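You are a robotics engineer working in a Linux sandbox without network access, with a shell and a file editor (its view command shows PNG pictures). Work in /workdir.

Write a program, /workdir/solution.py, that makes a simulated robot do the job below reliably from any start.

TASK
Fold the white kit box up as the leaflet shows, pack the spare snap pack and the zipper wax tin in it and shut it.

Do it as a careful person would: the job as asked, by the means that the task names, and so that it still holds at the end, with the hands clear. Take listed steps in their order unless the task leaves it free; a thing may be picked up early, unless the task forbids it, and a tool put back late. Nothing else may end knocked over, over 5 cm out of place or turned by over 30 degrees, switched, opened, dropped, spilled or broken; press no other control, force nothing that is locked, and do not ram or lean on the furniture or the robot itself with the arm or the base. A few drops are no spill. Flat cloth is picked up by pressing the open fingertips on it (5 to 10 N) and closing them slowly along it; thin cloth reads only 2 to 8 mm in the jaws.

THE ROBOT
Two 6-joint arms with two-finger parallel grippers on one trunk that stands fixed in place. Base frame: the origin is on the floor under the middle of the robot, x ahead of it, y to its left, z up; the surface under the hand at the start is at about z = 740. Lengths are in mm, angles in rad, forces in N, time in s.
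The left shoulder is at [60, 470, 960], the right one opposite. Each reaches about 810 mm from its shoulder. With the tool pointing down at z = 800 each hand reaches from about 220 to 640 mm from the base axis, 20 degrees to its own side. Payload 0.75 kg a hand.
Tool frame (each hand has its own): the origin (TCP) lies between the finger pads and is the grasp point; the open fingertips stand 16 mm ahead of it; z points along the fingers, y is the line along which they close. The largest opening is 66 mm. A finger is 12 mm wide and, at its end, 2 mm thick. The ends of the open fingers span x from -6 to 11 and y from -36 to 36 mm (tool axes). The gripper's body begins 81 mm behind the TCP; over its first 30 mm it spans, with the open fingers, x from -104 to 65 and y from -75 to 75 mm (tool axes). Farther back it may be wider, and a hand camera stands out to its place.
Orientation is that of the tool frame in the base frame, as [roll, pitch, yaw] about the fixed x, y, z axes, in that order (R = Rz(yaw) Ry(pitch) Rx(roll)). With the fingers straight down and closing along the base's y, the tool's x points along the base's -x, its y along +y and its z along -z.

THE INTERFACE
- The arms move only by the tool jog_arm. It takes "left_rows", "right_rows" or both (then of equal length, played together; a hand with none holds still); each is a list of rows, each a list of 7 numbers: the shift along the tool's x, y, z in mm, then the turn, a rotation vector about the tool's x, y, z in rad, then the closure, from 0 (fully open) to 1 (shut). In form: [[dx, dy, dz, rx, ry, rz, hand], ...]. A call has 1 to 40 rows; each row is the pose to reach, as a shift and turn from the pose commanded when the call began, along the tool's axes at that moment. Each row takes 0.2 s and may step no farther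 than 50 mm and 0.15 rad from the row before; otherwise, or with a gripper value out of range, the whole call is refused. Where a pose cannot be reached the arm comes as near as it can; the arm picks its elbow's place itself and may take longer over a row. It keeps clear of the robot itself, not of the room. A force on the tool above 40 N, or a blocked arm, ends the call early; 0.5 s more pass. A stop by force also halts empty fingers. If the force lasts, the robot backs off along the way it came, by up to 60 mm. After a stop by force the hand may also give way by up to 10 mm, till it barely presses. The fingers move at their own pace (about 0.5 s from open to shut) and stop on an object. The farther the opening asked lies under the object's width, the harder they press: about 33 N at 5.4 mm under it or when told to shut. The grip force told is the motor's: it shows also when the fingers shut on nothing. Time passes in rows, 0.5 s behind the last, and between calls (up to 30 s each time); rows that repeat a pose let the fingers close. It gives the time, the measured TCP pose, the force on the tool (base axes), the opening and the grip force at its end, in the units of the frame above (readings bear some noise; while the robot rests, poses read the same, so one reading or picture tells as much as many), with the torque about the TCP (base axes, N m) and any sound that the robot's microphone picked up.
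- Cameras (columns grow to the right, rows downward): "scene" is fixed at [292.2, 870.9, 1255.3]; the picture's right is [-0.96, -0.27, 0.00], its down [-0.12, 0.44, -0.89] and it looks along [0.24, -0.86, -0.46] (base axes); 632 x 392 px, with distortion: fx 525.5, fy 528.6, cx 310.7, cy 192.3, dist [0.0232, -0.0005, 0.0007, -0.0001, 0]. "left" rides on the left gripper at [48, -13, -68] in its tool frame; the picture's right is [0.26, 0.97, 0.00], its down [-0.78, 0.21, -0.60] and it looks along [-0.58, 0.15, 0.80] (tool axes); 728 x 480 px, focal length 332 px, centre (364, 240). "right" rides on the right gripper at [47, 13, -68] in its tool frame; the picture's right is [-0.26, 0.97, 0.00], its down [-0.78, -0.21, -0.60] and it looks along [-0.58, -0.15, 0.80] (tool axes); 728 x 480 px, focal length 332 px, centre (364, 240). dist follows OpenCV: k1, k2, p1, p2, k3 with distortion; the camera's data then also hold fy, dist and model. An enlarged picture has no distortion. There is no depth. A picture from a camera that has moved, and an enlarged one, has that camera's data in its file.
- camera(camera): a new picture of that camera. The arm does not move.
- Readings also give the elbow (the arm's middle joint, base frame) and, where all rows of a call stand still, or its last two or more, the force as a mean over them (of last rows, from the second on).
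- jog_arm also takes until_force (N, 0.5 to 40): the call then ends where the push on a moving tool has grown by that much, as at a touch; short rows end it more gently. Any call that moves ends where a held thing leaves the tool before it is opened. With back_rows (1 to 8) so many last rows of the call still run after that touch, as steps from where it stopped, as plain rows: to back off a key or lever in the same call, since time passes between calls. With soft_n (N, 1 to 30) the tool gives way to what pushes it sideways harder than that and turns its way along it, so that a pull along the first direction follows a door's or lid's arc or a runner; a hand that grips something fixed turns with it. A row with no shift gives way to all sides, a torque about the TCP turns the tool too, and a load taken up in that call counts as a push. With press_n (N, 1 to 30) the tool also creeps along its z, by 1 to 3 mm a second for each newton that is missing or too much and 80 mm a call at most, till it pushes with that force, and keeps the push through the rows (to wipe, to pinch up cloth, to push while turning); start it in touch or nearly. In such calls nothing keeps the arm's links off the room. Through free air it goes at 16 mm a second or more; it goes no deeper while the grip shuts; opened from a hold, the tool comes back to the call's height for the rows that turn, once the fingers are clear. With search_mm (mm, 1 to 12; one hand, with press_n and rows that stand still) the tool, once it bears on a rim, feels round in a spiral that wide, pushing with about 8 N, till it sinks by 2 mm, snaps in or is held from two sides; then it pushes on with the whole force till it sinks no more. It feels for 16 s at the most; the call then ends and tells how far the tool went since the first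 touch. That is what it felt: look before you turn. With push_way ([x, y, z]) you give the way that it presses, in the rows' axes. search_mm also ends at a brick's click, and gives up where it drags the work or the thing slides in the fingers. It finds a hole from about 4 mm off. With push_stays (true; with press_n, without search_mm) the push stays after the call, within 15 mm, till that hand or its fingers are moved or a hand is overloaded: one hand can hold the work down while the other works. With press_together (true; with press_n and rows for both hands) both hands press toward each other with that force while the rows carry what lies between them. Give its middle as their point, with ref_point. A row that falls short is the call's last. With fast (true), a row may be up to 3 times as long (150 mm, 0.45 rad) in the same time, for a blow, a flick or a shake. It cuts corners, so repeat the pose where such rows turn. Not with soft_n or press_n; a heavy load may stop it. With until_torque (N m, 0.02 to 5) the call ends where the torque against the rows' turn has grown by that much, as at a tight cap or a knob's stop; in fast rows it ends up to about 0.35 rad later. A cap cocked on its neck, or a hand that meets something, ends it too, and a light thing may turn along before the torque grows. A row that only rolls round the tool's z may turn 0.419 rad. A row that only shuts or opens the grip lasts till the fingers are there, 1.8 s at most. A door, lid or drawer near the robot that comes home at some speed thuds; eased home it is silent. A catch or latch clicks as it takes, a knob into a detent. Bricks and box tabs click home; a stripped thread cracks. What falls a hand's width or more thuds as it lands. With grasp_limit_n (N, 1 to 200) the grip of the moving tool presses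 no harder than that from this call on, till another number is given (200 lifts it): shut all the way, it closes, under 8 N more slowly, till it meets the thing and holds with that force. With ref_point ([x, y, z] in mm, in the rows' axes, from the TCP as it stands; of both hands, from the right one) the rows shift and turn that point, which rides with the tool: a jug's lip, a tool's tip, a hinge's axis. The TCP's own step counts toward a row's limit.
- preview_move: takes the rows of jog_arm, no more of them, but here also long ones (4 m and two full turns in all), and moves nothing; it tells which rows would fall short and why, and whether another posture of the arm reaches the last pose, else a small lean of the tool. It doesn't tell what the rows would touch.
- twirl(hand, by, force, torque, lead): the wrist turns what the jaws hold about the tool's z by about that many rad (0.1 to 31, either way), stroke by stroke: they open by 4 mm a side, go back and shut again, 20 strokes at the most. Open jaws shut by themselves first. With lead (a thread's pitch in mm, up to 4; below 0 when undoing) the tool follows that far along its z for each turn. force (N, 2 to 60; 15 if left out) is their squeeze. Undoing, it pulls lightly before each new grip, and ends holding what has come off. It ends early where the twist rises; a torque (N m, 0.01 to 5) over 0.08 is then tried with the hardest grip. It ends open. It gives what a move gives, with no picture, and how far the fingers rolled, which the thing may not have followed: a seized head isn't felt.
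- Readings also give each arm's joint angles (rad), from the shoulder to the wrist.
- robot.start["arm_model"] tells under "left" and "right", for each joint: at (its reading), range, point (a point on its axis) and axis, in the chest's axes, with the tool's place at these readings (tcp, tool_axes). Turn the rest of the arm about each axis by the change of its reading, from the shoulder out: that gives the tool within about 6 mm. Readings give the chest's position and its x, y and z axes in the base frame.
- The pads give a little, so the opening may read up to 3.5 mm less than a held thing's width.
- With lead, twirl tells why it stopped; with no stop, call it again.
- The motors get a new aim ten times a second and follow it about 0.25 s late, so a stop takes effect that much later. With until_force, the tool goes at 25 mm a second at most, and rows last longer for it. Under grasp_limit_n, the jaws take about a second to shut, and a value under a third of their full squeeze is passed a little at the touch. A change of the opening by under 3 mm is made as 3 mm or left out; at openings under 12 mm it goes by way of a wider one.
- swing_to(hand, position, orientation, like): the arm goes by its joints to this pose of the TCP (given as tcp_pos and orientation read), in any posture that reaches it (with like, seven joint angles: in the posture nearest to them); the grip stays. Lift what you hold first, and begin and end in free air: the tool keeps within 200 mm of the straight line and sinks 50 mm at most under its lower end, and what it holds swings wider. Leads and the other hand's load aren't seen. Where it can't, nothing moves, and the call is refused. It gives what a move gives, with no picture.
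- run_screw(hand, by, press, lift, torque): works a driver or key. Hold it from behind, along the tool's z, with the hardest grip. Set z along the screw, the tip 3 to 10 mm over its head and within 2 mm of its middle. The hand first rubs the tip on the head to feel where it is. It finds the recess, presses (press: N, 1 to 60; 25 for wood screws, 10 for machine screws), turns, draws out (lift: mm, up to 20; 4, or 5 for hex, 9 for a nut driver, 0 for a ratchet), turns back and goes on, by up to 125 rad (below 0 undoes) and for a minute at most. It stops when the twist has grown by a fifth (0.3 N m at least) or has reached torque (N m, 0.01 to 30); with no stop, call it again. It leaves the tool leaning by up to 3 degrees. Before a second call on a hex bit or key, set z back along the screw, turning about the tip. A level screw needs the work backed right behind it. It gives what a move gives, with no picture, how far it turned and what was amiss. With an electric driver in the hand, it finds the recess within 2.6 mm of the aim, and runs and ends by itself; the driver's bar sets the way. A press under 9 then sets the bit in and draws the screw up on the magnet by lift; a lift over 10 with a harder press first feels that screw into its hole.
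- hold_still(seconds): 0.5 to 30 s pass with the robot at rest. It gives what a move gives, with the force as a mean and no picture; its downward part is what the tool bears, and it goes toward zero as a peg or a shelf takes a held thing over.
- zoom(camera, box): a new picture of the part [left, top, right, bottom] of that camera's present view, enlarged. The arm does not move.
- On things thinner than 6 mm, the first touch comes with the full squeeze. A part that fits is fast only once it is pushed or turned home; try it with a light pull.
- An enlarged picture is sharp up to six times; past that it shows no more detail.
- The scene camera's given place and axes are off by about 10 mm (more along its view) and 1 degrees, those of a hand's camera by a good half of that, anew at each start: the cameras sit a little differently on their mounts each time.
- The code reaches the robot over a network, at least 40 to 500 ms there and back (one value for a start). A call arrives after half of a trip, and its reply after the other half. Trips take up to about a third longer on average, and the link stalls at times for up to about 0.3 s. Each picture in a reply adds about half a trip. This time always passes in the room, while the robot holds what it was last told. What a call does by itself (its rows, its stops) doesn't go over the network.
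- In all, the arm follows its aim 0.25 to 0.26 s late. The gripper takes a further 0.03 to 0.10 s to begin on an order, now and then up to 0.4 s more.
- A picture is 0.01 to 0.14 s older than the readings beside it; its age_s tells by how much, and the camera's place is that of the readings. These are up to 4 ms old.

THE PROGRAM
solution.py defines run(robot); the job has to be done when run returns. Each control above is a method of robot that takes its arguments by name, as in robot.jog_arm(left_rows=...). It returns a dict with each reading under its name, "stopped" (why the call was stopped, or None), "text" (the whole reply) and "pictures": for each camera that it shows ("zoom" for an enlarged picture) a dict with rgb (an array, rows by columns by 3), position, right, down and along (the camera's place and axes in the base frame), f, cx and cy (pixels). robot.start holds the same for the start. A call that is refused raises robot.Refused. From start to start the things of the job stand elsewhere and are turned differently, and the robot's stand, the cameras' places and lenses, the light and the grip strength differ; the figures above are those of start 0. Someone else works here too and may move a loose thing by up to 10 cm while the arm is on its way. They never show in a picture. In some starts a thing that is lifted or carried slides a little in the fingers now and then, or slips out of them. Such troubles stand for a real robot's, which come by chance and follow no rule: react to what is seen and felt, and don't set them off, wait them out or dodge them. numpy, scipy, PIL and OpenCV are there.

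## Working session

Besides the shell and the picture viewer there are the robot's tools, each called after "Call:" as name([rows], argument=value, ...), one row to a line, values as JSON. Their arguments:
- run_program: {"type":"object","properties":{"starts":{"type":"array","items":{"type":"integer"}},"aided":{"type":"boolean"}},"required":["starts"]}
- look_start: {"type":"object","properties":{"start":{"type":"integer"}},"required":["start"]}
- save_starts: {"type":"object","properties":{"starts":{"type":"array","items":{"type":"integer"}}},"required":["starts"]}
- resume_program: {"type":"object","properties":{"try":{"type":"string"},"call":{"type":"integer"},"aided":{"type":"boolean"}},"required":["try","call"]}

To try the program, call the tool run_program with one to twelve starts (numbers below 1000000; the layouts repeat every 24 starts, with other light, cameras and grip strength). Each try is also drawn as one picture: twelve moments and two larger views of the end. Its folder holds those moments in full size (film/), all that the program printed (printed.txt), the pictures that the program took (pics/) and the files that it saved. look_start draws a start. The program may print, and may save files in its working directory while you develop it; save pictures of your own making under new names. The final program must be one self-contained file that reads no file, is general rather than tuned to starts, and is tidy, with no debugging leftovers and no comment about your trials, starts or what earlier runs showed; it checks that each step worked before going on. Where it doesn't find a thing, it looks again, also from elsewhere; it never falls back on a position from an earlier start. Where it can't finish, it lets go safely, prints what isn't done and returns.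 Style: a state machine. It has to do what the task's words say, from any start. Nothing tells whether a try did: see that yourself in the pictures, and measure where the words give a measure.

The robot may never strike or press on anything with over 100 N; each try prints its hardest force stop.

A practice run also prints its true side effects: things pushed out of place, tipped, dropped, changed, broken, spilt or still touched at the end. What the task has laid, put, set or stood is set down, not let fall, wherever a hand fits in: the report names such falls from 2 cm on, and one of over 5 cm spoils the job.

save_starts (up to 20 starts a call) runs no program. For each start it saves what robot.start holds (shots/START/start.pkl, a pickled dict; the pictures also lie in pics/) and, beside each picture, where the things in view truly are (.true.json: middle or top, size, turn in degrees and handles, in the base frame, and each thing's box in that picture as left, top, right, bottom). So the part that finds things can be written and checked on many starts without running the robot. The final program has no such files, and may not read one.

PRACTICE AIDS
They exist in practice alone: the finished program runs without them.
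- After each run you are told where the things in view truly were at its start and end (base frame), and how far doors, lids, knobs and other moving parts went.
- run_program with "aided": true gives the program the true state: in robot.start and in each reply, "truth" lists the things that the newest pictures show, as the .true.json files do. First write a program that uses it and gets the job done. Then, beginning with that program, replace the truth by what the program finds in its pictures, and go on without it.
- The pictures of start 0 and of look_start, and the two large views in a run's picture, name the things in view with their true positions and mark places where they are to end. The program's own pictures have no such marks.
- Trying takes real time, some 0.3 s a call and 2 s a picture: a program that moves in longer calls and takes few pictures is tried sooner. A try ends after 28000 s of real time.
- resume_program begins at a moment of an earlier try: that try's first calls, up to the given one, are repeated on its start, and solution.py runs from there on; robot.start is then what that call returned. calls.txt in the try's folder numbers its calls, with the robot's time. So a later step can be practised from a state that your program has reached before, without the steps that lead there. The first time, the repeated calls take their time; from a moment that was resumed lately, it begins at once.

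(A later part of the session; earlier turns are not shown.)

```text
truly, parts that move: white kit box left side turns from 90 (shut) to 0 (open) degrees: -0 at the start, -0 to 153.8 on the way, 90.2 at the end; white kit box left back ear turns from 90 (shut) to 0 (open) degrees: 0 at the start, -54.8 to 162 on the way, 89.5 at the end; white kit box back wall turns from 90 (shut) to 0 (open) degrees: -0 at the start, -2.1 to 90.6 on the way, 87.9 at the end; white kit box left front ear turns from 90 (shut) to 0 (open) degrees: -0 at the start, -54.8 to 155.9 on the way, 89.6 at the end; white kit box front wall turns from 90 (shut) to 0 (open) degrees: -0 at the start, -0.1 to 90.4 on the way, 89.5 at the end; white kit box left lid wing turns from 90 (shut) to 0 (open) degrees: 0 at the start, 0 to 167.1 on the way, 97.1 at the end; white kit box wall top turns from 90 (shut) to 0 (open) degrees: -0 at the start, -0 to 97.8 on the way, 89.7 at the end; white kit box lid turns from 90 (shut) to 0 (open) degrees: 0 at the start, -0.1 to 95.2 on the way, 95.2 at the end
The box is folded, packed and shut.

start 840013: the program ran to its end; ended at 1160 s after 563 calls; force stops 0; side effects: none; picture: runs/099_start840013/film.png
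truly, at the start (base frame, mm): white kit box middle [435.0, -34.0, 741.0], turned 34.0 degrees; spare snap pack middle [550.0, -249.0, 749.0], turned 149.0 degrees; white kit box inside top [434.0, -33.0, 743.0], turned 34.0 degrees; zipper wax tin middle [443.0, -270.0, 749.0], turned 52.0 degrees; white kit box back wall middle [383.0, 44.0, 741.0], turned to -0.0 degrees (shut 90.0, open 0.0); white kit box lid middle [333.0, 118.0, 741.0], turned to -0.0 degrees (shut 90.0, open 0.0); white kit box left back ear middle [289.0, -20.0, 741.0], turned to 0.0 degrees (shut 90.0, open 0.0); white kit box left lid wing middle [246.0, 64.0, 741.0], turned to 0.0 degrees (shut 90.0, open 0.0); white kit box right lid wing middle [417.0, 177.0, 741.0], turned to 0.0 degrees (shut 90.0, open 0.0); white kit box right back ear middle [478.0, 106.0, 741.0], turned to 0.0 degrees (shut 90.0, open 0.0); white kit box lid flap middle [287.0, 189.0, 741.0], turned to 0.0 degrees (shut 90.0, open 0.0); white kit box left side middle [340.0, -98.0, 741.0], turned to 0.0 degrees (shut 90.0, open 0.0); white kit box right side middle [530.0, 29.0, 741.0], turned to 0.0 degrees (shut 90.0, open 0.0); white kit box front wall middle [487.0, -113.0, 741.0], turned to -0.0 degrees (shut 90.0, open 0.0); white kit box left front ear middle [391.0, -175.0, 741.0], turned to -0.0 degrees (shut 90.0, open 0.0); white kit box wall top middle [504.0, -139.0, 741.0], turned to -0.0 degrees (shut 90.0, open 0.0)
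truly, at the end (base frame, mm): white kit box middle [391.0, -60.0, 741.0], turned 20.0 degrees; white kit box wall top middle [413.0, -120.0, 797.0], turned to 87.2 degrees (shut 90.0, open 0.0); white kit box left side middle [310.0, -91.0, 769.0], turned to 90.3 degrees (shut 90.0, open 0.0); white kit box front wall middle [414.0, -123.0, 769.0], turned to 89.5 degrees (shut 90.0, open 0.0); white kit box left lid wing middle [315.0, -83.0, 773.0], turned to 98.7 degrees (shut 90.0, open 0.0); white kit box inner wall middle [412.0, -116.0, 770.0], turned to 92.0 degrees (shut 90.0, open 0.0); white kit box lid flap middle [410.0, -112.0, 767.0], turned to 84.6 degrees (shut 90.0, open 0.0); white kit box lid middle [388.0, -54.0, 793.0], turned to 95.2 degrees (shut 90.0, open 0.0); white kit box back wall middle [367.0, 3.0, 769.0], turned to 87.9 degrees (shut 90.0, open 0.0); white kit box right back ear middle [422.0, 19.0, 769.0], turned to 89.5 degrees (shut 90.0, open 0.0); white kit box right lid wing middle [464.0, -28.0, 773.0], turned to 96.1 degrees (shut 90.0, open 0.0); white kit box right side middle [472.0, -30.0, 769.0], turned to 89.9 degrees (shut 90.0, open 0.0); blue window panel middle [385.0, 565.0, 753.0], turned -90.0 degrees; kit box leaflet middle [725.0, 196.0, 873.0], turned -91.0 degrees
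truly, parts that move: white kit box back wall turns from 90 (shut) to 0 (open) degrees: -0 at the start, -1.8 to 90.5 on the way, 87.9 at the end; white kit box lid turns from 90 (shut) to 0 (open) degrees: -0 at the start, -0.1 to 95.2 on the way, 95.2 at the end; white kit box left back ear turns from 90 (shut) to 0 (open) degrees: 0 at the start, -54.4 to 158.6 on the way, 93.1 at the end; white kit box left lid wing turns from 90 (shut) to 0 (open) degrees: 0 at the start, 0 to 168 on the way, 98.7 at the end; white kit box right lid wing turns from 90 (shut) to 0 (open) degrees: 0 at the start, 0 to 163.8 on the way, 96.1 at the end; white kit box right back ear turns from 90 (shut) to 0 (open) degrees: 0 at the start, -27.1 to 158.2 on the way, 89.5 at the end; white kit box lid flap turns from 90 (shut) to 0 (open) degrees: 0 at the start, 0 to 110.8 on the way, 84.6 at the end; white kit box left side turns from 90 (shut) to 0 (open) degrees: 0 at the start, 0 to 153.7 on the way, 90.3 at the end
The box is folded, packed and shut.

start 840015: the program ran to its end; ended at 1214 s after 560 calls; force stops 0; side effects: none; picture: runs/099_start840015/film.png
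truly, at the start (base frame, mm): white kit box middle [457.0, 19.0, 741.0], turned 12.0 degrees; spare snap pack middle [515.0, -270.0, 749.0], turned -14.0 degrees; white kit box inside top [457.0, 21.0, 743.0], turned 12.0 degrees; zipper wax tin middle [335.0, -247.0, 749.0], turned 66.0 degrees; white kit box left side middle [345.0, -4.0, 741.0], turned to 0.0 degrees (shut 90.0, open 0.0); white kit box left back ear middle [326.0, 86.0, 741.0], turned to 0.0 degrees (shut 90.0, open 0.0); white kit box back wall middle [437.0, 112.0, 741.0], turned to -0.0 degrees (shut 90.0, open 0.0); white kit box left front ear middle [365.0, -95.0, 741.0], turned to -0.0 degrees (shut 90.0, open 0.0); white kit box left lid wing middle [318.0, 180.0, 741.0], turned to 0.0 degrees (shut 90.0, open 0.0); white kit box front wall middle [476.0, -73.0, 741.0], turned to -0.0 degrees (shut 90.0, open 0.0); white kit box lid middle [419.0, 199.0, 741.0], turned to 0.0 degrees (shut 90.0, open 0.0); white kit box wall top middle [483.0, -103.0, 741.0], turned to -0.0 degrees (shut 90.0, open 0.0); white kit box inner wall middle [489.0, -133.0, 741.0], turned to -0.0 degrees (shut 90.0, open 0.0); white kit box right side middle [569.0, 43.0, 741.0], turned to 0.0 degrees (shut 90.0, open 0.0); white kit box right back ear middle [549.0, 134.0, 741.0], turned to 0.0 degrees (shut 90.0, open 0.0); white kit box right front ear middle [588.0, -48.0, 741.0], turned to -0.0 degrees (shut 90.0, open 0.0)
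truly, at the end (base frame, mm): white kit box middle [387.0, -51.0, 741.0], turned 22.0 degrees; white kit box wall top middle [411.0, -110.0, 797.0], turned to 88.7 degrees (shut 90.0, open 0.0); white kit box front wall middle [412.0, -113.0, 769.0], turned to 89.5 degrees (shut 90.0, open 0.0); white kit box inner wall middle [409.0, -106.0, 770.0], turned to 90.5 degrees (shut 90.0, open 0.0); white kit box left side middle [307.0, -84.0, 769.0], turned to 89.9 degrees (shut 90.0, open 0.0); white kit box left lid wing middle [312.0, -76.0, 773.0], turned to 100.0 degrees (shut 90.0, open 0.0); white kit box lid flap middle [407.0, -102.0, 767.0], turned to 84.6 degrees (shut 90.0, open 0.0); white kit box lid middle [384.0, -45.0, 793.0], turned to 95.2 degrees (shut 90.0, open 0.0); white kit box back wall middle [361.0, 11.0, 769.0], turned to 87.9 degrees (shut 90.0, open 0.0); white kit box right side middle [467.0, -19.0, 769.0], turned to 90.4 degrees (shut 90.0, open 0.0); blue window panel middle [385.0, 565.0, 753.0], turned -90.0 degrees; kit box leaflet middle [730.0, 201.0, 873.0], turned -88.0 degrees
truly, parts that move: white kit box left side turns from 90 (shut) to 0 (open) degrees: 0 at the start, 0 to 151.7 on the way, 89.9 at the end; white kit box left back ear turns from 90 (shut) to 0 (open) degrees: 0 at the start, -47.3 to 160.8 on the way, 89.5 at the end; white kit box back wall turns from 90 (shut) to 0 (open) degrees: -0 at the start, -1 to 90.5 on the way, 87.9 at the end; white kit box left front ear turns from 90 (shut) to 0 (open) degrees: -0 at the start, -47.3 to 159.3 on the way, 89.6 at the end; white kit box left lid wing turns from 90 (shut) to 0 (open) degrees: 0 at the start, 0 to 170.2 on the way, 100 at the end; white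 kit box front wall turns from 90 (shut) to 0 (open) degrees: -0 at the start, -0.3 to 90.4 on the way, 89.5 at the end; white kit box lid turns from 90 (shut) to 0 (open) degrees: 0 at the start, -0.2 to 95.2 on the way, 95.2 at the end; white kit box wall top turns from 90 (shut) to 0 (open) degrees: -0 at the start, -0 to 97.7 on the way, 88.7 at the end
The box is folded, packed and shut.

start 840017: the program ran to its end; ended at 1206 s after 582 calls; force stops 0; side effects: none; picture: runs/099_start840017/film.png
truly, at the start (base frame, mm): white kit box middle [457.0, 62.0, 741.0], turned -16.0 degrees; spare snap pack middle [411.0, -301.0, 749.0], turned 143.0 degrees; white kit box inside top [457.0, 63.0, 743.0], turned -16.0 degrees; zipper wax tin middle [359.0, -210.0, 749.0], turned -154.0 degrees; white kit box left side middle [347.0, 94.0, 741.0], turned to -0.0 degrees (shut 90.0, open 0.0); white kit box left front ear middle [321.0, 5.0, 741.0], turned to -0.0 degrees (shut 90.0, open 0.0); white kit box left back ear middle [374.0, 183.0, 741.0], turned to 0.0 degrees (shut 90.0, open 0.0); white kit box inner wall middle [413.0, -87.0, 741.0], turned to -0.0 degrees (shut 90.0, open 0.0); white kit box front wall middle [430.0, -29.0, 741.0], turned to -0.0 degrees (shut 90.0, open 0.0); white kit box wall top middle [421.0, -58.0, 741.0], turned to -0.0 degrees (shut 90.0, open 0.0); white kit box back wall middle [484.0, 152.0, 741.0], turned to -0.0 degrees (shut 90.0, open 0.0); white kit box left lid wing middle [412.0, 269.0, 741.0], turned to 0.0 degrees (shut 90.0, open 0.0); white kit box lid middle [509.0, 238.0, 741.0], turned to 0.0 degrees (shut 90.0, open 0.0); white kit box right front ear middle [540.0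, -59.0, 741.0], turned to -0.0 degrees (shut 90.0, open 0.0); white kit box right side middle [566.0, 29.0, 741.0], turned to 0.0 degrees (shut 90.0, open 0.0); white kit box right back ear middle [593.0, 118.0, 741.0], turned to 0.0 degrees (shut 90.0, open 0.0)
truly, at the end (base frame, mm): white kit box middle [437.0, -91.0, 741.0], turned 21.0 degrees; white kit box wall top middle [460.0, -150.0, 797.0], turned to 89.8 degrees (shut 90.0, open 0.0); white kit box left side middle [356.0, -121.0, 769.0], turned to 89.8 degrees (shut 90.0, open 0.0); white kit box left lid wing middle [360.0, -114.0, 773.0], turned to 94.5 degrees (shut 90.0, open 0.0); white kit box lid middle [435.0, -84.0, 793.0], turned to 95.0 degrees (shut 90.0, open 0.0); white kit box front wall middle [461.0, -153.0, 769.0], turned to 89.5 degrees (shut 90.0, open 0.0); white kit box inner wall middle [458.0, -146.0, 769.0], turned to 89.5 degrees (shut 90.0, open 0.0); white kit box lid flap middle [457.0, -142.0, 767.0], turned to 84.7 degrees (shut 90.0, open 0.0); white kit box back wall middle [413.0, -27.0, 769.0], turned to 87.9 degrees (shut 90.0, open 0.0); white kit box right side middle [518.0, -60.0, 769.0], turned to 89.8 degrees (shut 90.0, open 0.0)
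truly, parts that move: white kit box left side turns from 90 (shut) to 0 (open) degrees: -0 at the start, -0 to 148.3 on the way, 89.8 at the end; white kit box left front ear turns from 90 (shut) to 0 (open) degrees: -0 at the start, -33.7 to 160.5 on the way, 89.6 at the end; white kit box left back ear turns from 90 (shut) to 0 (open) degrees: 0 at the start, -33.7 to 159.5 on the way, 89.7 at the end; white kit box inner wall turns from 90 (shut) to 0 (open) degrees: -0 at the start, -0 to 100.3 on the way, 89.5 at the end; white kit box front wall turns from 90 (shut) to 0 (open) degrees: -0 at the start, -0.3 to 90.5 on the way, 89.5 at the end; white kit box wall top turns from 90 (shut) to 0 (open) degrees: -0 at the start, -0 to 96.7 on the way, 89.8 at the end; white kit box back wall turns from 90 (shut) to 0 (open) degrees: -0 at the start, -3.4 to 90.6 on the way, 87.9 at the end; white kit box left lid wing turns from 90 (shut) to 0 (open) degrees: 0 at the start, 0 to 161.9 on the way, 94.5 at the end
The box is folded, packed and shut.

start 840019: the program ran to its end; ended at 1277 s after 570 calls; force stops 0; side effects: none; picture: runs/099_start840019/film.png
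truly, at the start (base frame, mm): white kit box middle [416.0, -7.0, 741.0], turned 6.0 degrees; spare snap pack middle [344.0, -257.0, 749.0], turned -98.0 degrees; white kit box inside top [415.0, -6.0, 743.0], turned 6.0 degrees; zipper wax tin middle [450.0, -261.0, 749.0], turned 97.0 degrees; white kit box inner wall middle [432.0, -162.0, 741.0], turned to -0.0 degrees (shut 90.0, open 0.0); white kit box wall top middle [429.0, -132.0, 741.0], turned to -0.0 degrees (shut 90.0, open 0.0); white kit box left back ear middle [293.0, 73.0, 741.0], turned to 0.0 degrees (shut 90.0, open 0.0); white kit box left front ear middle [312.0, -111.0, 741.0], turned to -0.0 degrees (shut 90.0, open 0.0); white kit box left side middle [302.0, -19.0, 741.0], turned to 0.0 degrees (shut 90.0, open 0.0); white kit box front wall middle [426.0, -101.0, 741.0], turned to -0.0 degrees (shut 90.0, open 0.0); white kit box left lid wing middle [294.0, 167.0, 741.0], turned to 0.0 degrees (shut 90.0, open 0.0); white kit box back wall middle [406.0, 87.0, 741.0], turned to -0.0 degrees (shut 90.0, open 0.0); white kit box lid middle [396.0, 175.0, 741.0], turned to 0.0 degrees (shut 90.0, open 0.0); white kit box right front ear middle [539.0, -87.0, 741.0], turned to -0.0 degrees (shut 90.0, open 0.0); white kit box right back ear middle [519.0, 97.0, 741.0], turned to 0.0 degrees (shut 90.0, open 0.0); white kit box lid flap middle [388.0, 259.0, 741.0], turned to 0.0 degrees (shut 90.0, open 0.0)
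truly, at the end (base frame, mm): white kit box middle [386.0, -70.0, 741.0], turned 20.0 degrees; white kit box wall top middle [408.0, -130.0, 797.0], turned to 89.7 degrees (shut 90.0, open 0.0); white kit box front wall middle [409.0, -133.0, 769.0], turned to 89.5 degrees (shut 90.0, open 0.0); white kit box inner wall middle [406.0, -126.0, 769.0], turned to 89.5 degrees (shut 90.0, open 0.0); white kit box left side middle [305.0, -99.0, 769.0], turned to 90.5 degrees (shut 90.0, open 0.0); white kit box left lid wing middle [310.0, -92.0, 773.0], turned to 96.9 degrees (shut 90.0, open 0.0); white kit box lid flap middle [405.0, -122.0, 767.0], turned to 84.7 degrees (shut 90.0, open 0.0); white kit box lid middle [384.0, -64.0, 793.0], turned to 95.1 degrees (shut 90.0, open 0.0); white kit box back wall middle [364.0, -7.0, 769.0], turned to 87.9 degrees (shut 90.0, open 0.0); white kit box right lid wing middle [460.0, -39.0, 773.0], turned to 95.5 degrees (shut 90.0, open 0.0); white kit box right back ear middle [419.0, 9.0, 769.0], turned to 89.5 degrees (shut 90.0, open 0.0); white kit box right side middle [468.0, -41.0, 769.0], turned to 90.4 degrees (shut 90.0, open 0.0); kit box leaflet middle [718.0, 197.0, 873.0], turned -89.0 degrees; blue window panel middle [385.0, 565.0, 753.0], turned -90.0 degrees
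truly, parts that move: white kit box inner wall turns from 90 (shut) to 0 (open) degrees: -0 at the start, -0 to 100.6 on the way, 89.5 at the end; white kit box wall top turns from 90 (shut) to 0 (open) degrees: -0 at the start, -0 to 97.4 on the way, 89.7 at the end; white kit box left back ear turns from 90 (shut) to 0 (open) degrees: 0 at the start, -55.7 to 162 on the way, 92.8 at the end; white kit box left front ear turns from 90 (shut) to 0 (open) degrees: -0 at the start, -55.7 to 155.9 on the way, 89.6 at the end; white kit box left side turns from 90 (shut) to 0 (open) degrees: 0 at the start, 0 to 154.1 on the way, 90.5 at the end; white kit box front wall turns from 90 (shut) to 0 (open) degrees: -0 at the start, -0.1 to 90.4 on the way, 89.5 at the end; white kit box left lid wing turns from 90 (shut) to 0 (open) degrees: 0 at the start, 0 to 165.8 on the way, 96.9 at the end; white kit box back wall turns from 90 (shut) to 0 (open) degrees: -0 at the start, -1.1 to 90.6 on the way, 87.9 at the end
The box is folded, packed and shut.

start 840020: the program ran to its end; ended at 1098 s after 544 calls; force stops 0; side effects: none; picture: runs/099_start840020/film.png
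truly, at the start (base frame, mm): white kit box middle [463.0, 6.0, 741.0], turned 1.0 degrees; spare snap pack middle [494.0, -266.0, 749.0], turned 61.0 degrees; white kit box inside top [463.0, 8.0, 743.0], turned 1.0 degrees; zipper wax tin middle [401.0, -258.0, 749.0], turned 153.0 degrees; white kit box inner wall middle [466.0, -149.0, 741.0], turned to -0.0 degrees (shut 90.0, open 0.0); white kit box wall top middle [465.0, -119.0, 741.0], turned to -0.0 degrees (shut 90.0, open 0.0); white kit box left side middle [349.0, 4.0, 741.0], turned to 0.0 degrees (shut 90.0, open 0.0); white kit box left back ear middle [347.0, 97.0, 741.0], turned to 0.0 degrees (shut 90.0, open 0.0); white kit box front wall middle [465.0, -88.0, 741.0], turned to -0.0 degrees (shut 90.0, open 0.0); white kit box left front ear middle [351.0, -88.0, 741.0], turned to -0.0 degrees (shut 90.0, open 0.0); white kit box left lid wing middle [357.0, 191.0, 741.0], turned to 0.0 degrees (shut 90.0, open 0.0); white kit box back wall middle [461.0, 100.0, 741.0], turned to -0.0 degrees (shut 90.0, open 0.0); white kit box right front ear middle [579.0, -84.0, 741.0], turned to -0.0 degrees (shut 90.0, open 0.0); white kit box lid middle [460.0, 189.0, 741.0], turned to 0.0 degrees (shut 90.0, open 0.0); white kit box right side middle [577.0, 8.0, 741.0], turned to 0.0 degrees (shut 90.0, open 0.0); white kit box right back ear middle [575.0, 101.0, 741.0], turned to 0.0 degrees (shut 90.0, open 0.0)
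truly, at the end (base frame, mm): white kit box middle [435.0, -54.0, 741.0], turned 21.0 degrees; white kit box left front ear middle [404.0, -133.0, 769.0], turned to 89.6 degrees (shut 90.0, open 0.0); white kit box wall top middle [458.0, -113.0, 797.0], turned to 89.6 degrees (shut 90.0, open 0.0); white kit box left side middle [354.0, -85.0, 769.0], turned to 89.8 degrees (shut 90.0, open 0.0); white kit box left lid wing middle [359.0, -77.0, 773.0], turned to 97.3 degrees (shut 90.0, open 0.0); white kit box front wall middle [459.0, -116.0, 769.0], turned to 89.5 degrees (shut 90.0, open 0.0); white kit box inner wall middle [456.0, -109.0, 769.0], turned to 89.6 degrees (shut 90.0, open 0.0); white kit box lid flap middle [455.0, -105.0, 767.0], turned to 84.6 degrees (shut 90.0, open 0.0); white kit box lid middle [432.0, -47.0, 793.0], turned to 95.2 degrees (shut 90.0, open 0.0); white kit box right front ear middle [511.0, -92.0, 769.0], turned to 89.6 degrees (shut 90.0, open 0.0); white kit box back wall middle [411.0, 9.0, 769.0], turned to 87.9 degrees (shut 90.0, open 0.0); white kit box right back ear middle [465.0, 26.0, 769.0], turned to 89.5 degrees (shut 90.0, open 0.0); white kit box right lid wing middle [508.0, -20.0, 773.0], turned to 93.1 degrees (shut 90.0, open 0.0); white kit box right side middle [516.0, -23.0, 769.0], turned to 90.1 degrees (shut 90.0, open 0.0)
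truly, parts that move: white kit box inner wall turns from 90 (shut) to 0 (open) degrees: -0 at the start, -0 to 101.2 on the way, 89.6 at the end; white kit box wall top turns from 90 (shut) to 0 (open) degrees: -0 at the start, -0 to 98.1 on the way, 89.6 at the end; white kit box left side turns from 90 (shut) to 0 (open) degrees: 0 at the start, 0 to 147.7 on the way, 89.8 at the end; white kit box left back ear turns from 90 (shut) to 0 (open) degrees: 0 at the start, -31 to 159.1 on the way, 89.5 at the end; white kit box front wall turns from 90 (shut) to 0 (open) degrees: -0 at the start, -0.3 to 90.5 on the way, 89.5 at the end; white kit box left front ear turns from 90 (shut) to 0 (open) degrees: -0 at the start, -31 to 159.9 on the way, 89.6 at the end; white kit box left lid wing turns from 90 (shut) to 0 (open) degrees: 0 at the start, 0 to 166 on the way, 97.3 at the end; white kit box back wall turns from 90 (shut) to 0 (open) degrees: -0 at the start, -1.5 to 90.5 on the way, 87.9 at the end
The box is folded, packed and shut.

start 840021: the program ran to its end; ended at 1410 s after 573 calls; force stops 1, the hardest at 40 N; side effects: none; picture: runs/099_start840021/film.png
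truly, at the start (base frame, mm): white kit box middle [441.0, 42.0, 741.0], turned -13.0 degrees; spare snap pack middle [396.0, -218.0, 749.0], turned -30.0 degrees; white kit box inside top [441.0, 43.0, 743.0], turned -13.0 degrees; zipper wax tin middle [664.0, -131.0, 749.0], turned -124.0 degrees; white kit box left side middle [330.0, 67.0, 741.0], turned to 0.0 degrees (shut 90.0, open 0.0); white kit box left back ear middle [351.0, 158.0, 741.0], turned to 0.0 degrees (shut 90.0, open 0.0); white kit box back wall middle [462.0, 133.0, 741.0], turned to 0.0 degrees (shut 90.0, open 0.0); white kit box left front ear middle [309.0, -23.0, 741.0], turned to -0.0 degrees (shut 90.0, open 0.0); white kit box left lid wing middle [383.0, 246.0, 741.0], turned to 0.0 degrees (shut 90.0, open 0.0); white kit box front wall middle [420.0, -50.0, 741.0], turned to -0.0 degrees (shut 90.0, open 0.0); white kit box lid middle [483.0, 220.0, 741.0], turned to 0.0 degrees (shut 90.0, open 0.0); white kit box inner wall middle [406.0, -110.0, 741.0], turned to -0.0 degrees (shut 90.0, open 0.0); white kit box wall top middle [413.0, -80.0, 741.0], turned to -0.0 degrees (shut 90.0, open 0.0); white kit box right side middle [552.0, 16.0, 741.0], turned to 0.0 degrees (shut 90.0, open 0.0); white kit box right back ear middle [573.0, 106.0, 741.0], turned to 0.0 degrees (shut 90.0, open 0.0); white kit box lid flap middle [502.0, 302.0, 741.0], turned to 0.0 degrees (shut 90.0, open 0.0)
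truly, at the end (base frame, mm): white kit box middle [461.0, -99.0, 741.0], turned 16.0 degrees; white kit box left front ear middle [423.0, -175.0, 769.0], turned to 89.6 degrees (shut 90.0, open 0.0); white kit box left lid wing middle [380.0, -117.0, 773.0], turned to 88.2 degrees (shut 90.0, open 0.0); white kit box left side middle [378.0, -123.0, 769.0], turned to 89.8 degrees (shut 90.0, open 0.0); white kit box wall top middle [478.0, -160.0, 797.0], turned to 88.9 degrees (shut 90.0, open 0.0); white kit box lid middle [459.0, -92.0, 793.0], turned to 95.1 degrees (shut 90.0, open 0.0); white kit box front wall middle [479.0, -163.0, 769.0], turned to 89.5 degrees (shut 90.0, open 0.0); white kit box inner wall middle [477.0, -156.0, 770.0], turned to 90.4 degrees (shut 90.0, open 0.0); white kit box lid flap middle [476.0, -152.0, 767.0], turned to 84.7 degrees (shut 90.0, open 0.0); white kit box back wall middle [442.0, -34.0, 769.0], turned to 87.9 degrees (shut 90.0, open 0.0); white kit box right lid wing middle [536.0, -72.0, 773.0], turned to 96.4 degrees (shut 90.0, open 0.0); white kit box right side middle [544.0, -75.0, 769.0], turned to 89.8 degrees (shut 90.0, open 0.0); white kit box right back ear middle [498.0, -22.0, 769.0], turned to 89.5 degrees (shut 90.0, open 0.0)
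truly, parts that move: white kit box left side turns from 90 (shut) to 0 (open) degrees: 0 at the start, 0 to 148.1 on the way, 89.8 at the end; white kit box left back ear turns from 90 (shut) to 0 (open) degrees: 0 at the start, -32.7 to 158.5 on the way, 93.9 at the end; white kit box back wall turns from 90 (shut) to 0 (open) degrees: 0 at the start, -2.2 to 90.6 on the way, 87.9 at the end; white kit box left front ear turns from 90 (shut) to 0 (open) degrees: -0 at the start, -32.8 to 158.7 on the way, 89.6 at the end; white kit box left lid wing turns from 90 (shut) to 0 (open) degrees: 0 at the start, 0 to 163.5 on the way, 88.2 at the end; white kit box front wall turns from 90 (shut) to 0 (open) degrees: -0 at the start, -0.1 to 90.5 on the way, 89.5 at the end; white kit box lid turns from 90 (shut) to 0 (open) degrees: 0 at the start, -0.1 to 95.2 on the way, 95.1 at the end; white kit box inner wall turns from 90 (shut) to 0 (open) degrees: -0 at the start, -0 to 100.6 on the way, 90.4 at the end
While lowering the lid: a finger was stopped.
The box is folded, packed and shut.
```

```bash
cd /workdir; cmp solution.py keep/solution_098.py && echo same; ls runs/099_start840003 runs/099_start840003/film; cat runs/099_start840003/printed.txt; tail -60 runs/099_start840003/calls.txt | cut -c1-200
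```

```text
same
runs/099_start840003:
calls.txt
film
film.png
pics
printed.txt
solution.py

runs/099_start840003/film:
00_0s.png
01_66s.png
02_125s.png
03_188s.png
04_289s.png
05_422s.png
06_576s.png
07_667s.png
08_780s.png
09_868s.png
10_1018s.png
11_1148s.png
The box is folded, packed and shut.
524 1030.1 s jog_arm
525 1030.9 s jog_arm
526 1032.6 s jog_arm
527 1034.2 s jog_arm
528 1038.5 s jog_arm
529 1038.5 s zoom
530 1040.4 s jog_arm
531 1041.7 s jog_arm
532 1043.3 s jog_arm
533 1045.1 s jog_arm
534 1046.6 s jog_arm
535 1051.6 s jog_arm
536 1051.7 s camera
537 1051.8 s zoom
538 1051.9 s camera
539 1052.1 s camera
540 1055.2 s jog_arm
541 1061.3 s jog_arm
542 1061.3 s zoom
543 1063.7 s jog_arm
544 1064.4 s jog_arm
545 1065.2 s jog_arm
546 1066.5 s jog_arm
547 1067.3 s jog_arm
548 1075.9 s jog_arm
549 1077.0 s jog_arm
550 1077.1 s zoom
551 1077.2 s camera
552 1077.3 s camera
553 1088.0 s jog_arm
554 1088.0 s zoom
555 1088.1 s camera
556 1088.3 s camera
557 1099.1 s jog_arm
558 1099.2 s zoom
559 1099.3 s camera
560 1099.5 s camera
561 1110.8 s jog_arm
562 1112.6 s jog_arm
563 1117.1 s jog_arm
564 1118.1 s jog_arm
565 1119.9 s jog_arm
566 1120.8 s jog_arm
567 1121.8 s jog_arm
568 1122.8 s jog_arm
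569 1125.7 s jog_arm
570 1125.8 s camera
571 1127.6 s jog_arm
572 1128.6 s jog_arm
573 1135.2 s hold_still
574 1136.3 s jog_arm
575 1137.5 s jog_arm
576 1139.9 s jog_arm
577 1140.6 s jog_arm
578 1144.4 s jog_arm
579 1148.0 s hold_still
580 1148.0 s camera
581 1148.2 s zoom
582 1148.3 s camera
583 1148.4 s camera
```

View /workdir/runs/099_start840003/film.png

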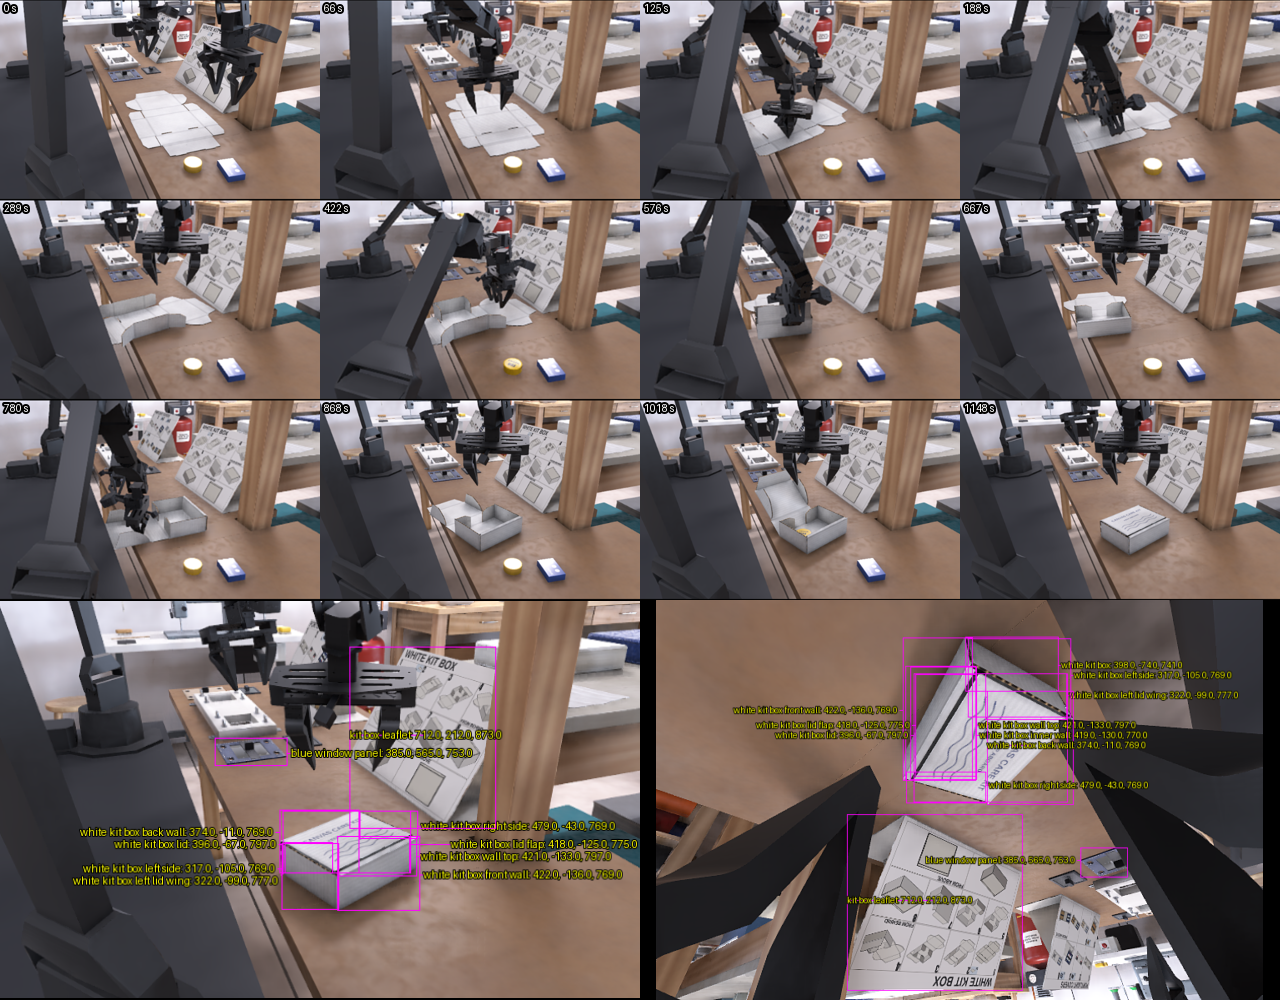

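```bash
cd /workdir && grep -n "def \|^class " solution.py | sed -n 1,260p | awk -F: '{printf "%s:%s | ", $1, $2}' | sed 's/    def //g; s/(self[^|]*|/|/g' | cut -c1-6000; echo; cat lg.sh; cat dev.sh; cat keep/peek_stub.py
```

```text
25:class Stuck(Exception) | 29:class Crowded(Stuck) | 33:class Blocked(Stuck) | 37:class GiveUp(Exception) | 41:def unit(v) | 46:def rot(vector) | 50:def rotvec(matrix) | 58:def pose(R=None, p=(0, 0, 0)) | 66:def inv(T) | 70:def apply(T, points) | 74:def turn_about(point, vector) | 79:def blend(A, B, t) | 83:def axes(z, x=None, y=None) | 92:def wrap(a) | 109:def joints(hand, T) | 122:def chain(hand, q) | 134:def forward(hand, q) | 138:def tip_of(T) | 142:def widest_turn(hand, way) | 147:def trailing(hand, T) | 154:class Step | 157:__init__| 160:toward| 163:shifted| 167:class Arm | 170:__init__| 177:read| 184:now| 188:tip| 192:step| 195:astray| 200:spare| 207:loaded| 215:lead| 233:relearn| 241:def between(paths, mm, rad) | 256:class Arms | 257:__init__| 263:__getitem__| 266:take| 274:send| 294:move| 304:place| 315:grip| 318:wait| 329:def mirrored(half) | 334:def blank_panels() | 351:    side(points, w=1) | 366:def lift(points, w=0.0) | 371:def sides_of(outline) | 383:def within(name, points, margin=0.0) | 388:def carried_by(crease) | 392:class Box | 395:__init__| 400:at(x, y, yaw, angles=None) | 404:yaw| 407:bent| 410:level| 413:apart| 417:point| 420:frames| 430:corners| 433:flat_spots| 446:def first_hit(frames, eye, points) | 464:class View | 467:__init__| 486:project| 490:holds| 493:colours| 499:def grid(xs, ys, z) | 503:def skew(v) | 507:def spread(arm, mm, rad) | 513:def nudged(T, step) | 517:def offset(A, B) | 522:def find_edges(view, shade, points, along, outward, reach) | 548:def robust_step(J, off, reach, prior, gone) | 558:def edge_samples()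 | 573:def outline_of(box, eye) | 592:def edges_in(view, box, mm) | 600:class Fit | 606:__init__| 637:def agreement(views, box) | 646:def fit_fingers(views, gap) | 669:def search_box(view, box, reach, turn) | 701:def kind(name) | 705:def track(views, guesses, creases) | 707:fit(box, mm) | 723:def find_again(views, box) | 738:def whitener(information, extra) | 743:class Calibration | 746:__init__| 752:offsets| 757:eye| 764:solve| 773:    misfit(x) | 793:def block(*spans) | 797:def thinned(points, cell) | 802:def hand_shape(hand, gap) | 821:def hand_points(hand, step) | 825:def clearance(hand, step, points) | 834:def arm_line(hand, step) | 840:class Sweep | 843:__init__| 849:leaves| 855:def panel_points(name) | 865:def card_points(box, without=()) | 869:def standing(box, without=()) | 875:def pointing(heading, pitch, roll) | 880:def holding(R, local, point) | 885:def fingertip(R, point) | 891:def blade(R, point, behind, gap=OPEN) | 896:def heading_of(vector) | 903:def borders(view, box) | 926:beside(image, cells) | 934:def straight_line(marks, angles, middle, nearest, farthest) | 948:class Room | 951:__init__| 963:find_edge| 971:bare| 975:depth| 985:class Item | 988:__init__| 999:packed| 1002:grasps| 1007:blobs| 1018:fit| 1041:fit_well| 1049:locate| 1060:def kit() | 1076:class Rig(Arms) | 1079:__init__| 1088:obstacles| 1091:lying_about| 1096:picture| 1102:close_up| 1112:viewpoints| 1132:fit_blank| 1136:calibrate| 1172:spot| 1182:lookouts| 1192:look_around| 1202:search| 1209:table_point| 1215:views| 1218:follow| 1228:look| 1241:confirm| 1250:spot_items| 1256:roomy| 1272:allowed| 1275:passable| 1282:above| 1287:route| 1297:best_route| 1301:    room(way) | 1313:travel| 1333:rise| 1336:park| 1340:approach| 1351:press| 1356:release| 1359:holder| 1382:kept_on_table| 1399:slide_path|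 1409:sliders| 1415:    steps(hand, boxes, spot, pitch, roll) | 1419:    options(hand) | 1430:    worth(pair) | 1441:puller| 1454:slide| 1502:def holding_spots(name) | 1514:def ramp(x, *pairs) | 1518:class Crease | 1521:__init__| 1529:at| 1532:around| 1537:facing| 1541:hand| 1546:class Folder(Rig) | 1549:__init__| 1556:station| 1561:stations| 1570:walled| 1573:leads_to| 1582:imagine| 1591:untroubled| 1595:arrange| 1618:drags| 1634:carry| 1651:choose| 1659:helper| 1666:work| 1677:pinch| 1682:let_go| 1689:scoops| 1700:shovels| 1718:plan_lift| 1727:turn_up| 1746:twists| 1754:plan_ear| 1762:fold_ear| 1778:curl| 1781:rolls| 1788:plan_roll| 1794:roll_front| 1814:presser| 1824:lock_tabs| 1840:class Packer(Folder) | 1843:__init__| 1850:lies_inside| 1855:places_inside| 1866:places_aside| 1881:without| 1889:plan_transfer| 1894:    fits(hand, step, room) | 1908:can_transfer| 1911:aim_at| 1921:close_in| 1934:transfer| 1951:holds_item| 1955:carry_item| 1960:set_down| 1972:plan_fetch| 1995:fetch| 2009:slope| 2012:closed_to| 2017:closer| 2027:tucks| 2042:plan_tuck| 2050:plan_shut| 2060:insist| 2067:turn_lid| 2077:reach_for_lid| 2087:lower_lid| 2094:poise_lid| 2104:tuck_flap| 2117:flap_inside| 2125:press_lid| 2149:class Job(Packer) | 2152:__init__| 2158:attempt| 2163:bend| 2177:survey| 2183:sides| 2186:ears| 2195:front| 2198:roll| 2203:stays_rolled| 2211:lock| 2220:wings| 2223:flap| 2226:back| 2229:pack| 2245:shift| 2255:lower| 2263:tuck| 2271:shut| 2277:make_room| 2289:recover| 2295:back_off| 

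#!/bin/bash
# lg.sh run [n]: the log, condensed
cut -c1-230 /workdir/runs/$1/log.txt | grep -v "confirm\|state\|items\|^    probe gap" | sed 's/front=90 top=[0-9]* inner=[0-9]* //; s/ gap 0.0//; s/ err None//' | head -${2:-60}
cat > /workdir/solution.py <<'F'
import sys; sys.path.insert(0,'/workdir/src')
from ops import *
def run(robot):
    go(robot)
F
import sys; sys.path.insert(0,'/workdir/src')
from ops import *
import builtins
def run(robot):
    P=lambda *a:sys.stdout.write(' '.join(map(str,a))+'\n')
    P([l for l in robot.start['text'].splitlines() if not any(k in l for k in('joint angles','elbow','chest','torque'))])
    T={}
    for c in ('scene','left','right'):
        for t in robot.camera(camera=c)['truth']: T[t['name'].replace('white kit box ','')]=t
    P(fmt({k:float(T[n]['now']) for k,n in NAMES.items() if n in T}),{k:T['white kit box'][k] for k in('centre','yaw','tilt')} if 'white kit box' in T else '')
    v=View(robot.start['pictures']['scene'] if 'scene' in robot.start.get('pictures',{}) else robot.camera(camera='scene')['pictures']['scene'],'scene')
    c=v.project(np.array([T['white kit box']['centre']])+[0,0,50])[0]
    robot.zoom(camera='scene',box=[int(x) for x in np.r_[c-[130,95],c+[130,75]].clip(0,[632,392]*2)])
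```

```bash
cd /workdir && sed -n 1776,1838p solution.py; sed -n 2104,2335p solution.py; sed -n 334,364p solution.py
```

```text
    # -- the front wall and its roll

    def curl(self):
        return self.box.angles["top"] + self.box.angles["inner"]

    def rolls(self):
        """Ways for one finger to roll the front wall's upper part in, while the other backs the wall."""
        crease, places = Crease(self.box, "front"), ROLL_AGAIN if self.curl() > 45 else ROLL
        for swing, flip in itertools.product(SWINGS, (90, -90)):
            yield [[blade(crease.facing(math.atan2(a - c, b - d) / RAD, swing, flip), crease.at(-a, b), -crease.out,
                          max(0, math.hypot(a - c, b - d) - 2)) for a, b, c, d in places]]

    def plan_roll(self):
        hand = Crease(self.box, "front").hand()
        way, = self.choose(hand, self.rolls(), standing(self.box, carried_by("front") + FRONT_EARS))
        bends = [{"front": 90, "top": angle} for angle in (0, 30, 60, 90, 120)]
        return hand, way, self.helper(hand, [(u, v) for v in (35, 45) for u in (10, -10, 30, -30)], way, bends)

    def roll_front(self):
        """Rolls the wall in and pinches it; rocking the hand then lifts the tabs over the floor and works them into it."""
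        hand, way, holder = self.arrange(lambda rig: rig.plan_roll(), *STATIONS["roll"])
        crease = Crease(self.box, "front")
        self.press(**holder)
        self.unsure = ["front", "top", "inner"]
        self.approach(**{hand: way[0]})
        self.work(45, hand, way[1:])
        self.pinch(hand)
        held, flat, self.clicks = self[hand].now, 0, 0
        rocking = [Step(turn_about(tip_of(held) + 9 * crease.out, crease.axis * turn * RAD) @ held, 0.0) for turn in (-9, 3)]
        for _ in range(7):
            self.work(30, hand, rocking)
            flat += 4 < self[hand].gap < 10
            if self.clicks >= 2 or flat == 3:
                break
        self.grip(hand, 30)
        self.box = self.box.bent(ROLLED)
        self.let_go(hand)

    def presser(self, spots, height):
        """A hand and a pose for it to press on one of the spots of the box from above."""
        for spot, pitch, hand, turn in itertools.product(spots, (90, 80, 70), HANDS, (90, -90, 0, 180)):
            point = self.box.point(*spot, height)
            lean = rot(np.cross(unit(point - SHOULDER[hand]), Z) * (90 - pitch) * RAD)
            step = fingertip(lean @ pointing(self.box.yaw + turn, 90, 0), point)
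            if self.passable(hand, [step]) and clearance(hand, step.shifted(8 * Z), standing(self.box)) > 4:
                return {hand: step}
        raise Stuck("no hand can press there")

    def lock_tabs(self, across):
        """Presses on the rolled wall, so that its tabs click into the floor."""
        goal = self.presser([(across, -62.5)], WALL + 3)
        self.press(14, **goal)
        self.wait(0.5)
        self.release(*goal)
        self.park(*goal)


# ---------------------------------------------------------------- packing and shutting

SQUEEZE = 14.0
FLAP = 45.8
TUCK_SLOPE = 149

    def tuck_flap(self, top):
        """Bends the flap in with the free hand and lowers the lid with it; tells whether the lid went down freely."""
        hand, back = OTHER[self.on_lid[0]], self.box.T[:3, 1]
        fence, start, arc = self.plan_tuck(*self.on_lid, top)
        if widest_turn(hand, [self[hand].step] + start) > 1.5:
            self.approach(**{hand: start[0]})
        self.place(60, **{hand: start})
        self.work(25, hand, arc)
        self.insist(hand, arc[-1], back, (0.7, 1.4, 2.1))
        free = self.turn_lid(166, 20, (3, 5, 7, 9))
        self.move(50, True, **{hand: [arc[-1].shifted(10 * Z - 45 * back), Step(fence[0].shifted(-30 * back).T, OPEN)]})
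        return free

    def flap_inside(self):
        """Whether the front wall looks even. A flap that sticks out ends there in a bright edge, with a shadow under it."""
        view = self.picture(OTHER[self.on_lid[0]])
        across, height = np.meshgrid(np.arange(-56, 57, 4), np.arange(8, 47))
        colours, seen = view.colours(apply(self.box.T, np.stack([across, np.full(across.shape, -68), height], -1)))
        light = np.log(colours.mean(-1)[:, seen.all(0)] + 8)
        return light.size > 0 and np.median(light[4:] - light[:-4], axis=1).max() < 0.8

    def press_lid(self):
        hand, turned = self.on_lid
        self.turn_lid(180, 20, (0, 2, 4, 6))
        self.move(20, **{hand: [Step(self.closer(180, *turned).T, 0.0, self[hand].push - 3 * Z)]})
        self.wait(6)
        self.box = self.box.bent(SHUT)
        self.release(hand)
        self.park(OTHER[hand])
        self.park(hand)


# ---------------------------------------------------------------- the job

# For each kind of panel: how far it is turned, for how many seconds, how far at most, where it should come to rest, and where at least.
BENDS = {"side": (158, 6, 168, 88.5, 85), "front": (92, 3, 92, 45, 28), "wing": (168, 5, 176, 97, 92),
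         "flap": (120, 2, 135, 60, 48), "back": (97, 4, 100, 40, 28)}
ATTEMPTS = 7
# The states that do the job, in their order, and what each does.
STEPS = {"survey": "finding the box", "sides": "raising the sides", "ears": "turning the ears in", "front": "raising the front wall",
         "roll": "rolling the front wall in", "lock": "locking its tabs", "wings": "folding the lid's wings",
         "flap": "folding the lid's flap", "back": "raising the back wall", "pack": "packing the snap pack and the tin",
         "lower": "lowering the lid", "tuck": "tucking the flap in", "shut": "pressing the lid shut"}


class Job(Packer):
    """The state machine. Each state does one thing, looks at the result, and names the state to go on with."""

    def __init__(self, robot):
        super().__init__(robot)
        self.tops = {name: bend[0] for name, bend in BENDS.items()}
        self.attempts = Counter()
        self.state = "survey"

    def attempt(self, what):
        self.attempts[what] += 1
        if self.attempts[what] > ATTEMPTS:
            raise GiveUp(f"{what} did not work")

    def bend(self, *names):
        """Folds the first of the panels that does not stand high enough yet; tells whether there was one."""
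        _, seconds, most, rest, least = BENDS[kind(names[0])]
        for name in names:
            if self.box.angles[name] < least:
                self.attempt(f"folding {name}")
                self.turn_up(name, self.tops[kind(name)], seconds, rest)
                self.look()
                self.misses[name] += self.box.angles[name] < 10
                if self.box.angles[name] > 0.7 * rest:
                    self.tops[kind(name)] = min(most, self.tops[kind(name)] + (rest - self.box.angles[name]) / SET)
                return True
        return False

    def survey(self):
        self.attempt(STEPS["survey"])
        self.calibrate()
        self.look()
        return "sides"

    def sides(self):
        return "sides" if self.bend(("side", -1), ("side", 1)) else "ears"

    def ears(self):
        for s, w in itertools.product((-1, 1), (1, -1)):
            if self.box.angles["ear", s, w] < 65:
                self.attempt(f"folding {'ear', s, w}")
                self.fold_ear(s, w)
                self.look()
                return "ears"
        return "front"

    def front(self):
        return "front" if self.bend("front") else "roll"

    def roll(self):
        self.attempt(STEPS["roll"])
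        self.roll_front()
        return "lock" if self.stays_rolled() else "roll"

    def stays_rolled(self):
        self.box = self.box.bent(ROLLED)
        self.unsure = ["front"] if self.clicks >= 2 else ["front", "top", "inner"]
        self.look()
        if rolled := self.box.angles["front"] > 80 and self.curl() > 150:
            self.box = self.box.bent(ROLLED)
        return rolled

    def lock(self):
        """Presses the tabs home. If their clicks are not heard, it presses over each and looks whether the wall stays rolled."""
        self.attempt(STEPS["lock"])
        for across in (0, 47, -47):
            self.lock_tabs(across)
            if self.clicks >= 2:
                break
        return "wings" if self.stays_rolled() else "roll"

    def wings(self):
        return "wings" if self.bend(("wing", -1), ("wing", 1)) else "flap"

    def flap(self):
        return "flap" if self.bend("flap") else "back"

    def back(self):
        return "back" if self.slope() < 35 and self.bend("back") else "pack"

    def pack(self):
        for item in self.items:
            if not item.seen:
                self.search(item)
            item.in_box = inv(self.box.T) @ item.T if item.put and self.lies_inside(item) else None
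        if not any(item.put for item in self.items):
            self.arrange(lambda rig: rig.plan_shut(), *STATIONS["lid"])
        if not (left := [item for item in self.items if not item.packed]):
            return "lower"
        item = min(left, key=lambda item: (not self.can_transfer(item, self.places_inside(item)), self.room.depth(item.T[:3, 3])))
        if not self.can_transfer(item, self.places_inside(item)):
            plan = Packer.plan_transfer if item.put else Packer.plan_fetch
            self.arrange(lambda rig: plan(rig, item, rig.places_inside(item)), *STATIONS["lid"])
        self.shift(item, self.places_inside(item))
        return "pack"

    def shift(self, item, places):
        """Takes a thing to one of the places, or draws it nearer if it lies too far off for that."""
        if self.can_transfer(item, places):
            self.attempt(f"taking the {item.name}")
            self.transfer(item, places)
        else:
            self.attempt(f"drawing the {item.name} nearer")
            self.fetch(item, places)
        self.look()

    def lower(self):
        self.attempt(STEPS["lower"])
        if self.slope() > 159:
            self.reach_for_lid()
            return "shut"
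        self.lower_lid()
        return "tuck"

    def tuck(self):
        self.attempt(STEPS["tuck"])
        self.poise_lid()
        if self.tuck_flap(min(122, 107 + 3 * self.attempts[STEPS["tuck"]])) and self.flap_inside():
            return "shut"
        self.turn_lid(TUCK_SLOPE, 20, [0])
        return "tuck"

    def shut(self):
        self.press_lid()
        self.wait(3)
        self.look()
        return "done" if self.slope() > 172 else "lower"

    def make_room(self):
        """Sets the things to pack aside, out of the way of the folding."""
        for item in self.items:
            if not item.seen:
                self.search(item)
        if all(item.put for item in self.items):
            raise Stuck("there is no place on the table where the hands have room for it")
        while loose := [item for item in self.items if not item.put]:
            item = min(loose, key=lambda item: self.room.depth(item.T[:3, 3]))
            self.shift(item, self.places_aside(item))
        return self.state

    def recover(self):
        self.back_off()
        if self.state != "survey":
            self.look()
        return "lower" if self.state in ("tuck", "shut") else self.state

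    def back_off(self):
        """Puts back a thing that is still held, lets go of the card, and takes the hands away."""
        if self.held and self.holds_item():
            self.set_down(self.held[2])
        self.held = None
        for hand in HANDS:
            self.grip(hand, min(OPEN, self[hand].gap + 20) if self[hand].gap > EMPTY else 0, grasp_limit_n=200)
        self.park(*HANDS)

    def run(self):
        """Goes from state to state. After a trouble it takes the hands away, looks, and takes the state up again."""
        step = None
        while self.state != "done":
            try:
                following, step = (step or getattr(self, self.state))(), None
                if following != self.state:
                    self.state, self.blocked = following, []
            except Crowded:
                step = self.make_room
            except (Stuck, ValueError, self.robot.Refused) as trouble:
                print(f"While {STEPS[self.state]}: {trouble}.")
                self.attempt(f"getting on with {STEPS[self.state]}")
                self.blocked += [self.box] * isinstance(trouble, Blocked)
                step = self.recover

    def give_up(self, reason):
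        left = list(STEPS.values())[list(STEPS).index(self.state):]
        print(f"Giving up, as {reason}. Not done: {', '.join(left)}.")
        try:
            self.back_off()
        except (Stuck, self.robot.Refused) as trouble:
            print(f"The hands are not clear: {trouble}.")


def run(robot):
    job = Job(robot)
    try:
        job.run()
        print("The box is folded, packed and shut.")
    except GiveUp as reason:
        job.give_up(reason)
def blank_panels():
    """The flat blank as name: (parent, point on the crease, axis of the fold, outline).

    u runs across the blank, v from the front wall toward the lid, both from the middle of the floor.
    """
    panels = {
        "floor": (None, None, None, mirrored([(86.5, -66.65), (86.5, 66.65)])),
        "front": ("floor", (0, -66.65), (-1, 0), mirrored([(87.8, -121.65), (87.8, -66.65)])),
        "top": ("front", (0, -121.65), (-1, 0), mirrored([(83.6, -128.35), (83.6, -121.65)])),
        "inner": ("top", (0, -128.35), (-1, 0), mirrored([(80.3, -180.3), (83.6, -128.35)])),
        "back": ("floor", (0, 66.65), (1, 0), mirrored([(85.1, 66.65), (85.1, 121.65)])),
        "lid": ("back", (0, 121.65), (1, 0), mirrored([(82.6, 121.65), (82.6, 244.9)])),
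        "flap": ("lid", (0, 244.9), (1, 0), mirrored([(77, 244.9), (65.7, 290.7)])),
    }
    ear = [(89.4, 63.2), (139.7, 63.2), (139.7, 102), (129.8, 122), (89.4, 122)]
    wing = [(82 + 47.3 * k / 5, 126.5 + 52.5 * (k / 5) ** 2) for k in range(6)] + [(129.2, 219.2), (82, 237.4)]
    for s in (-1, 1):
        def side(points, w=1):
            return [(s * u, w * v) for u, v in points][::s * w]
        panels["side", s] = ("floor", (s * 86.5, 0), (0, -s),
                             side([(86.5, -63.2), (141.5, -63.2), (141.5, 63.2), (86.5, 63.2)]))
        for w in (-1, 1):
            panels["ear", s, w] = (("side", s), (s * 114, w * 63.2), (w, 0), side(ear, w))
        panels["wing", s] = ("lid", (s * 82, 0), (0, -s), side(wing))
        panels["tab", s] = ("inner", None, None, side([(31.8, -183.1), (63.2, -183.1), (65, -180.3), (30, -180.3)]))
    return panels


PANELS = blank_panels()
CREASES = [name for name, panel in PANELS.items() if panel[1]]
```

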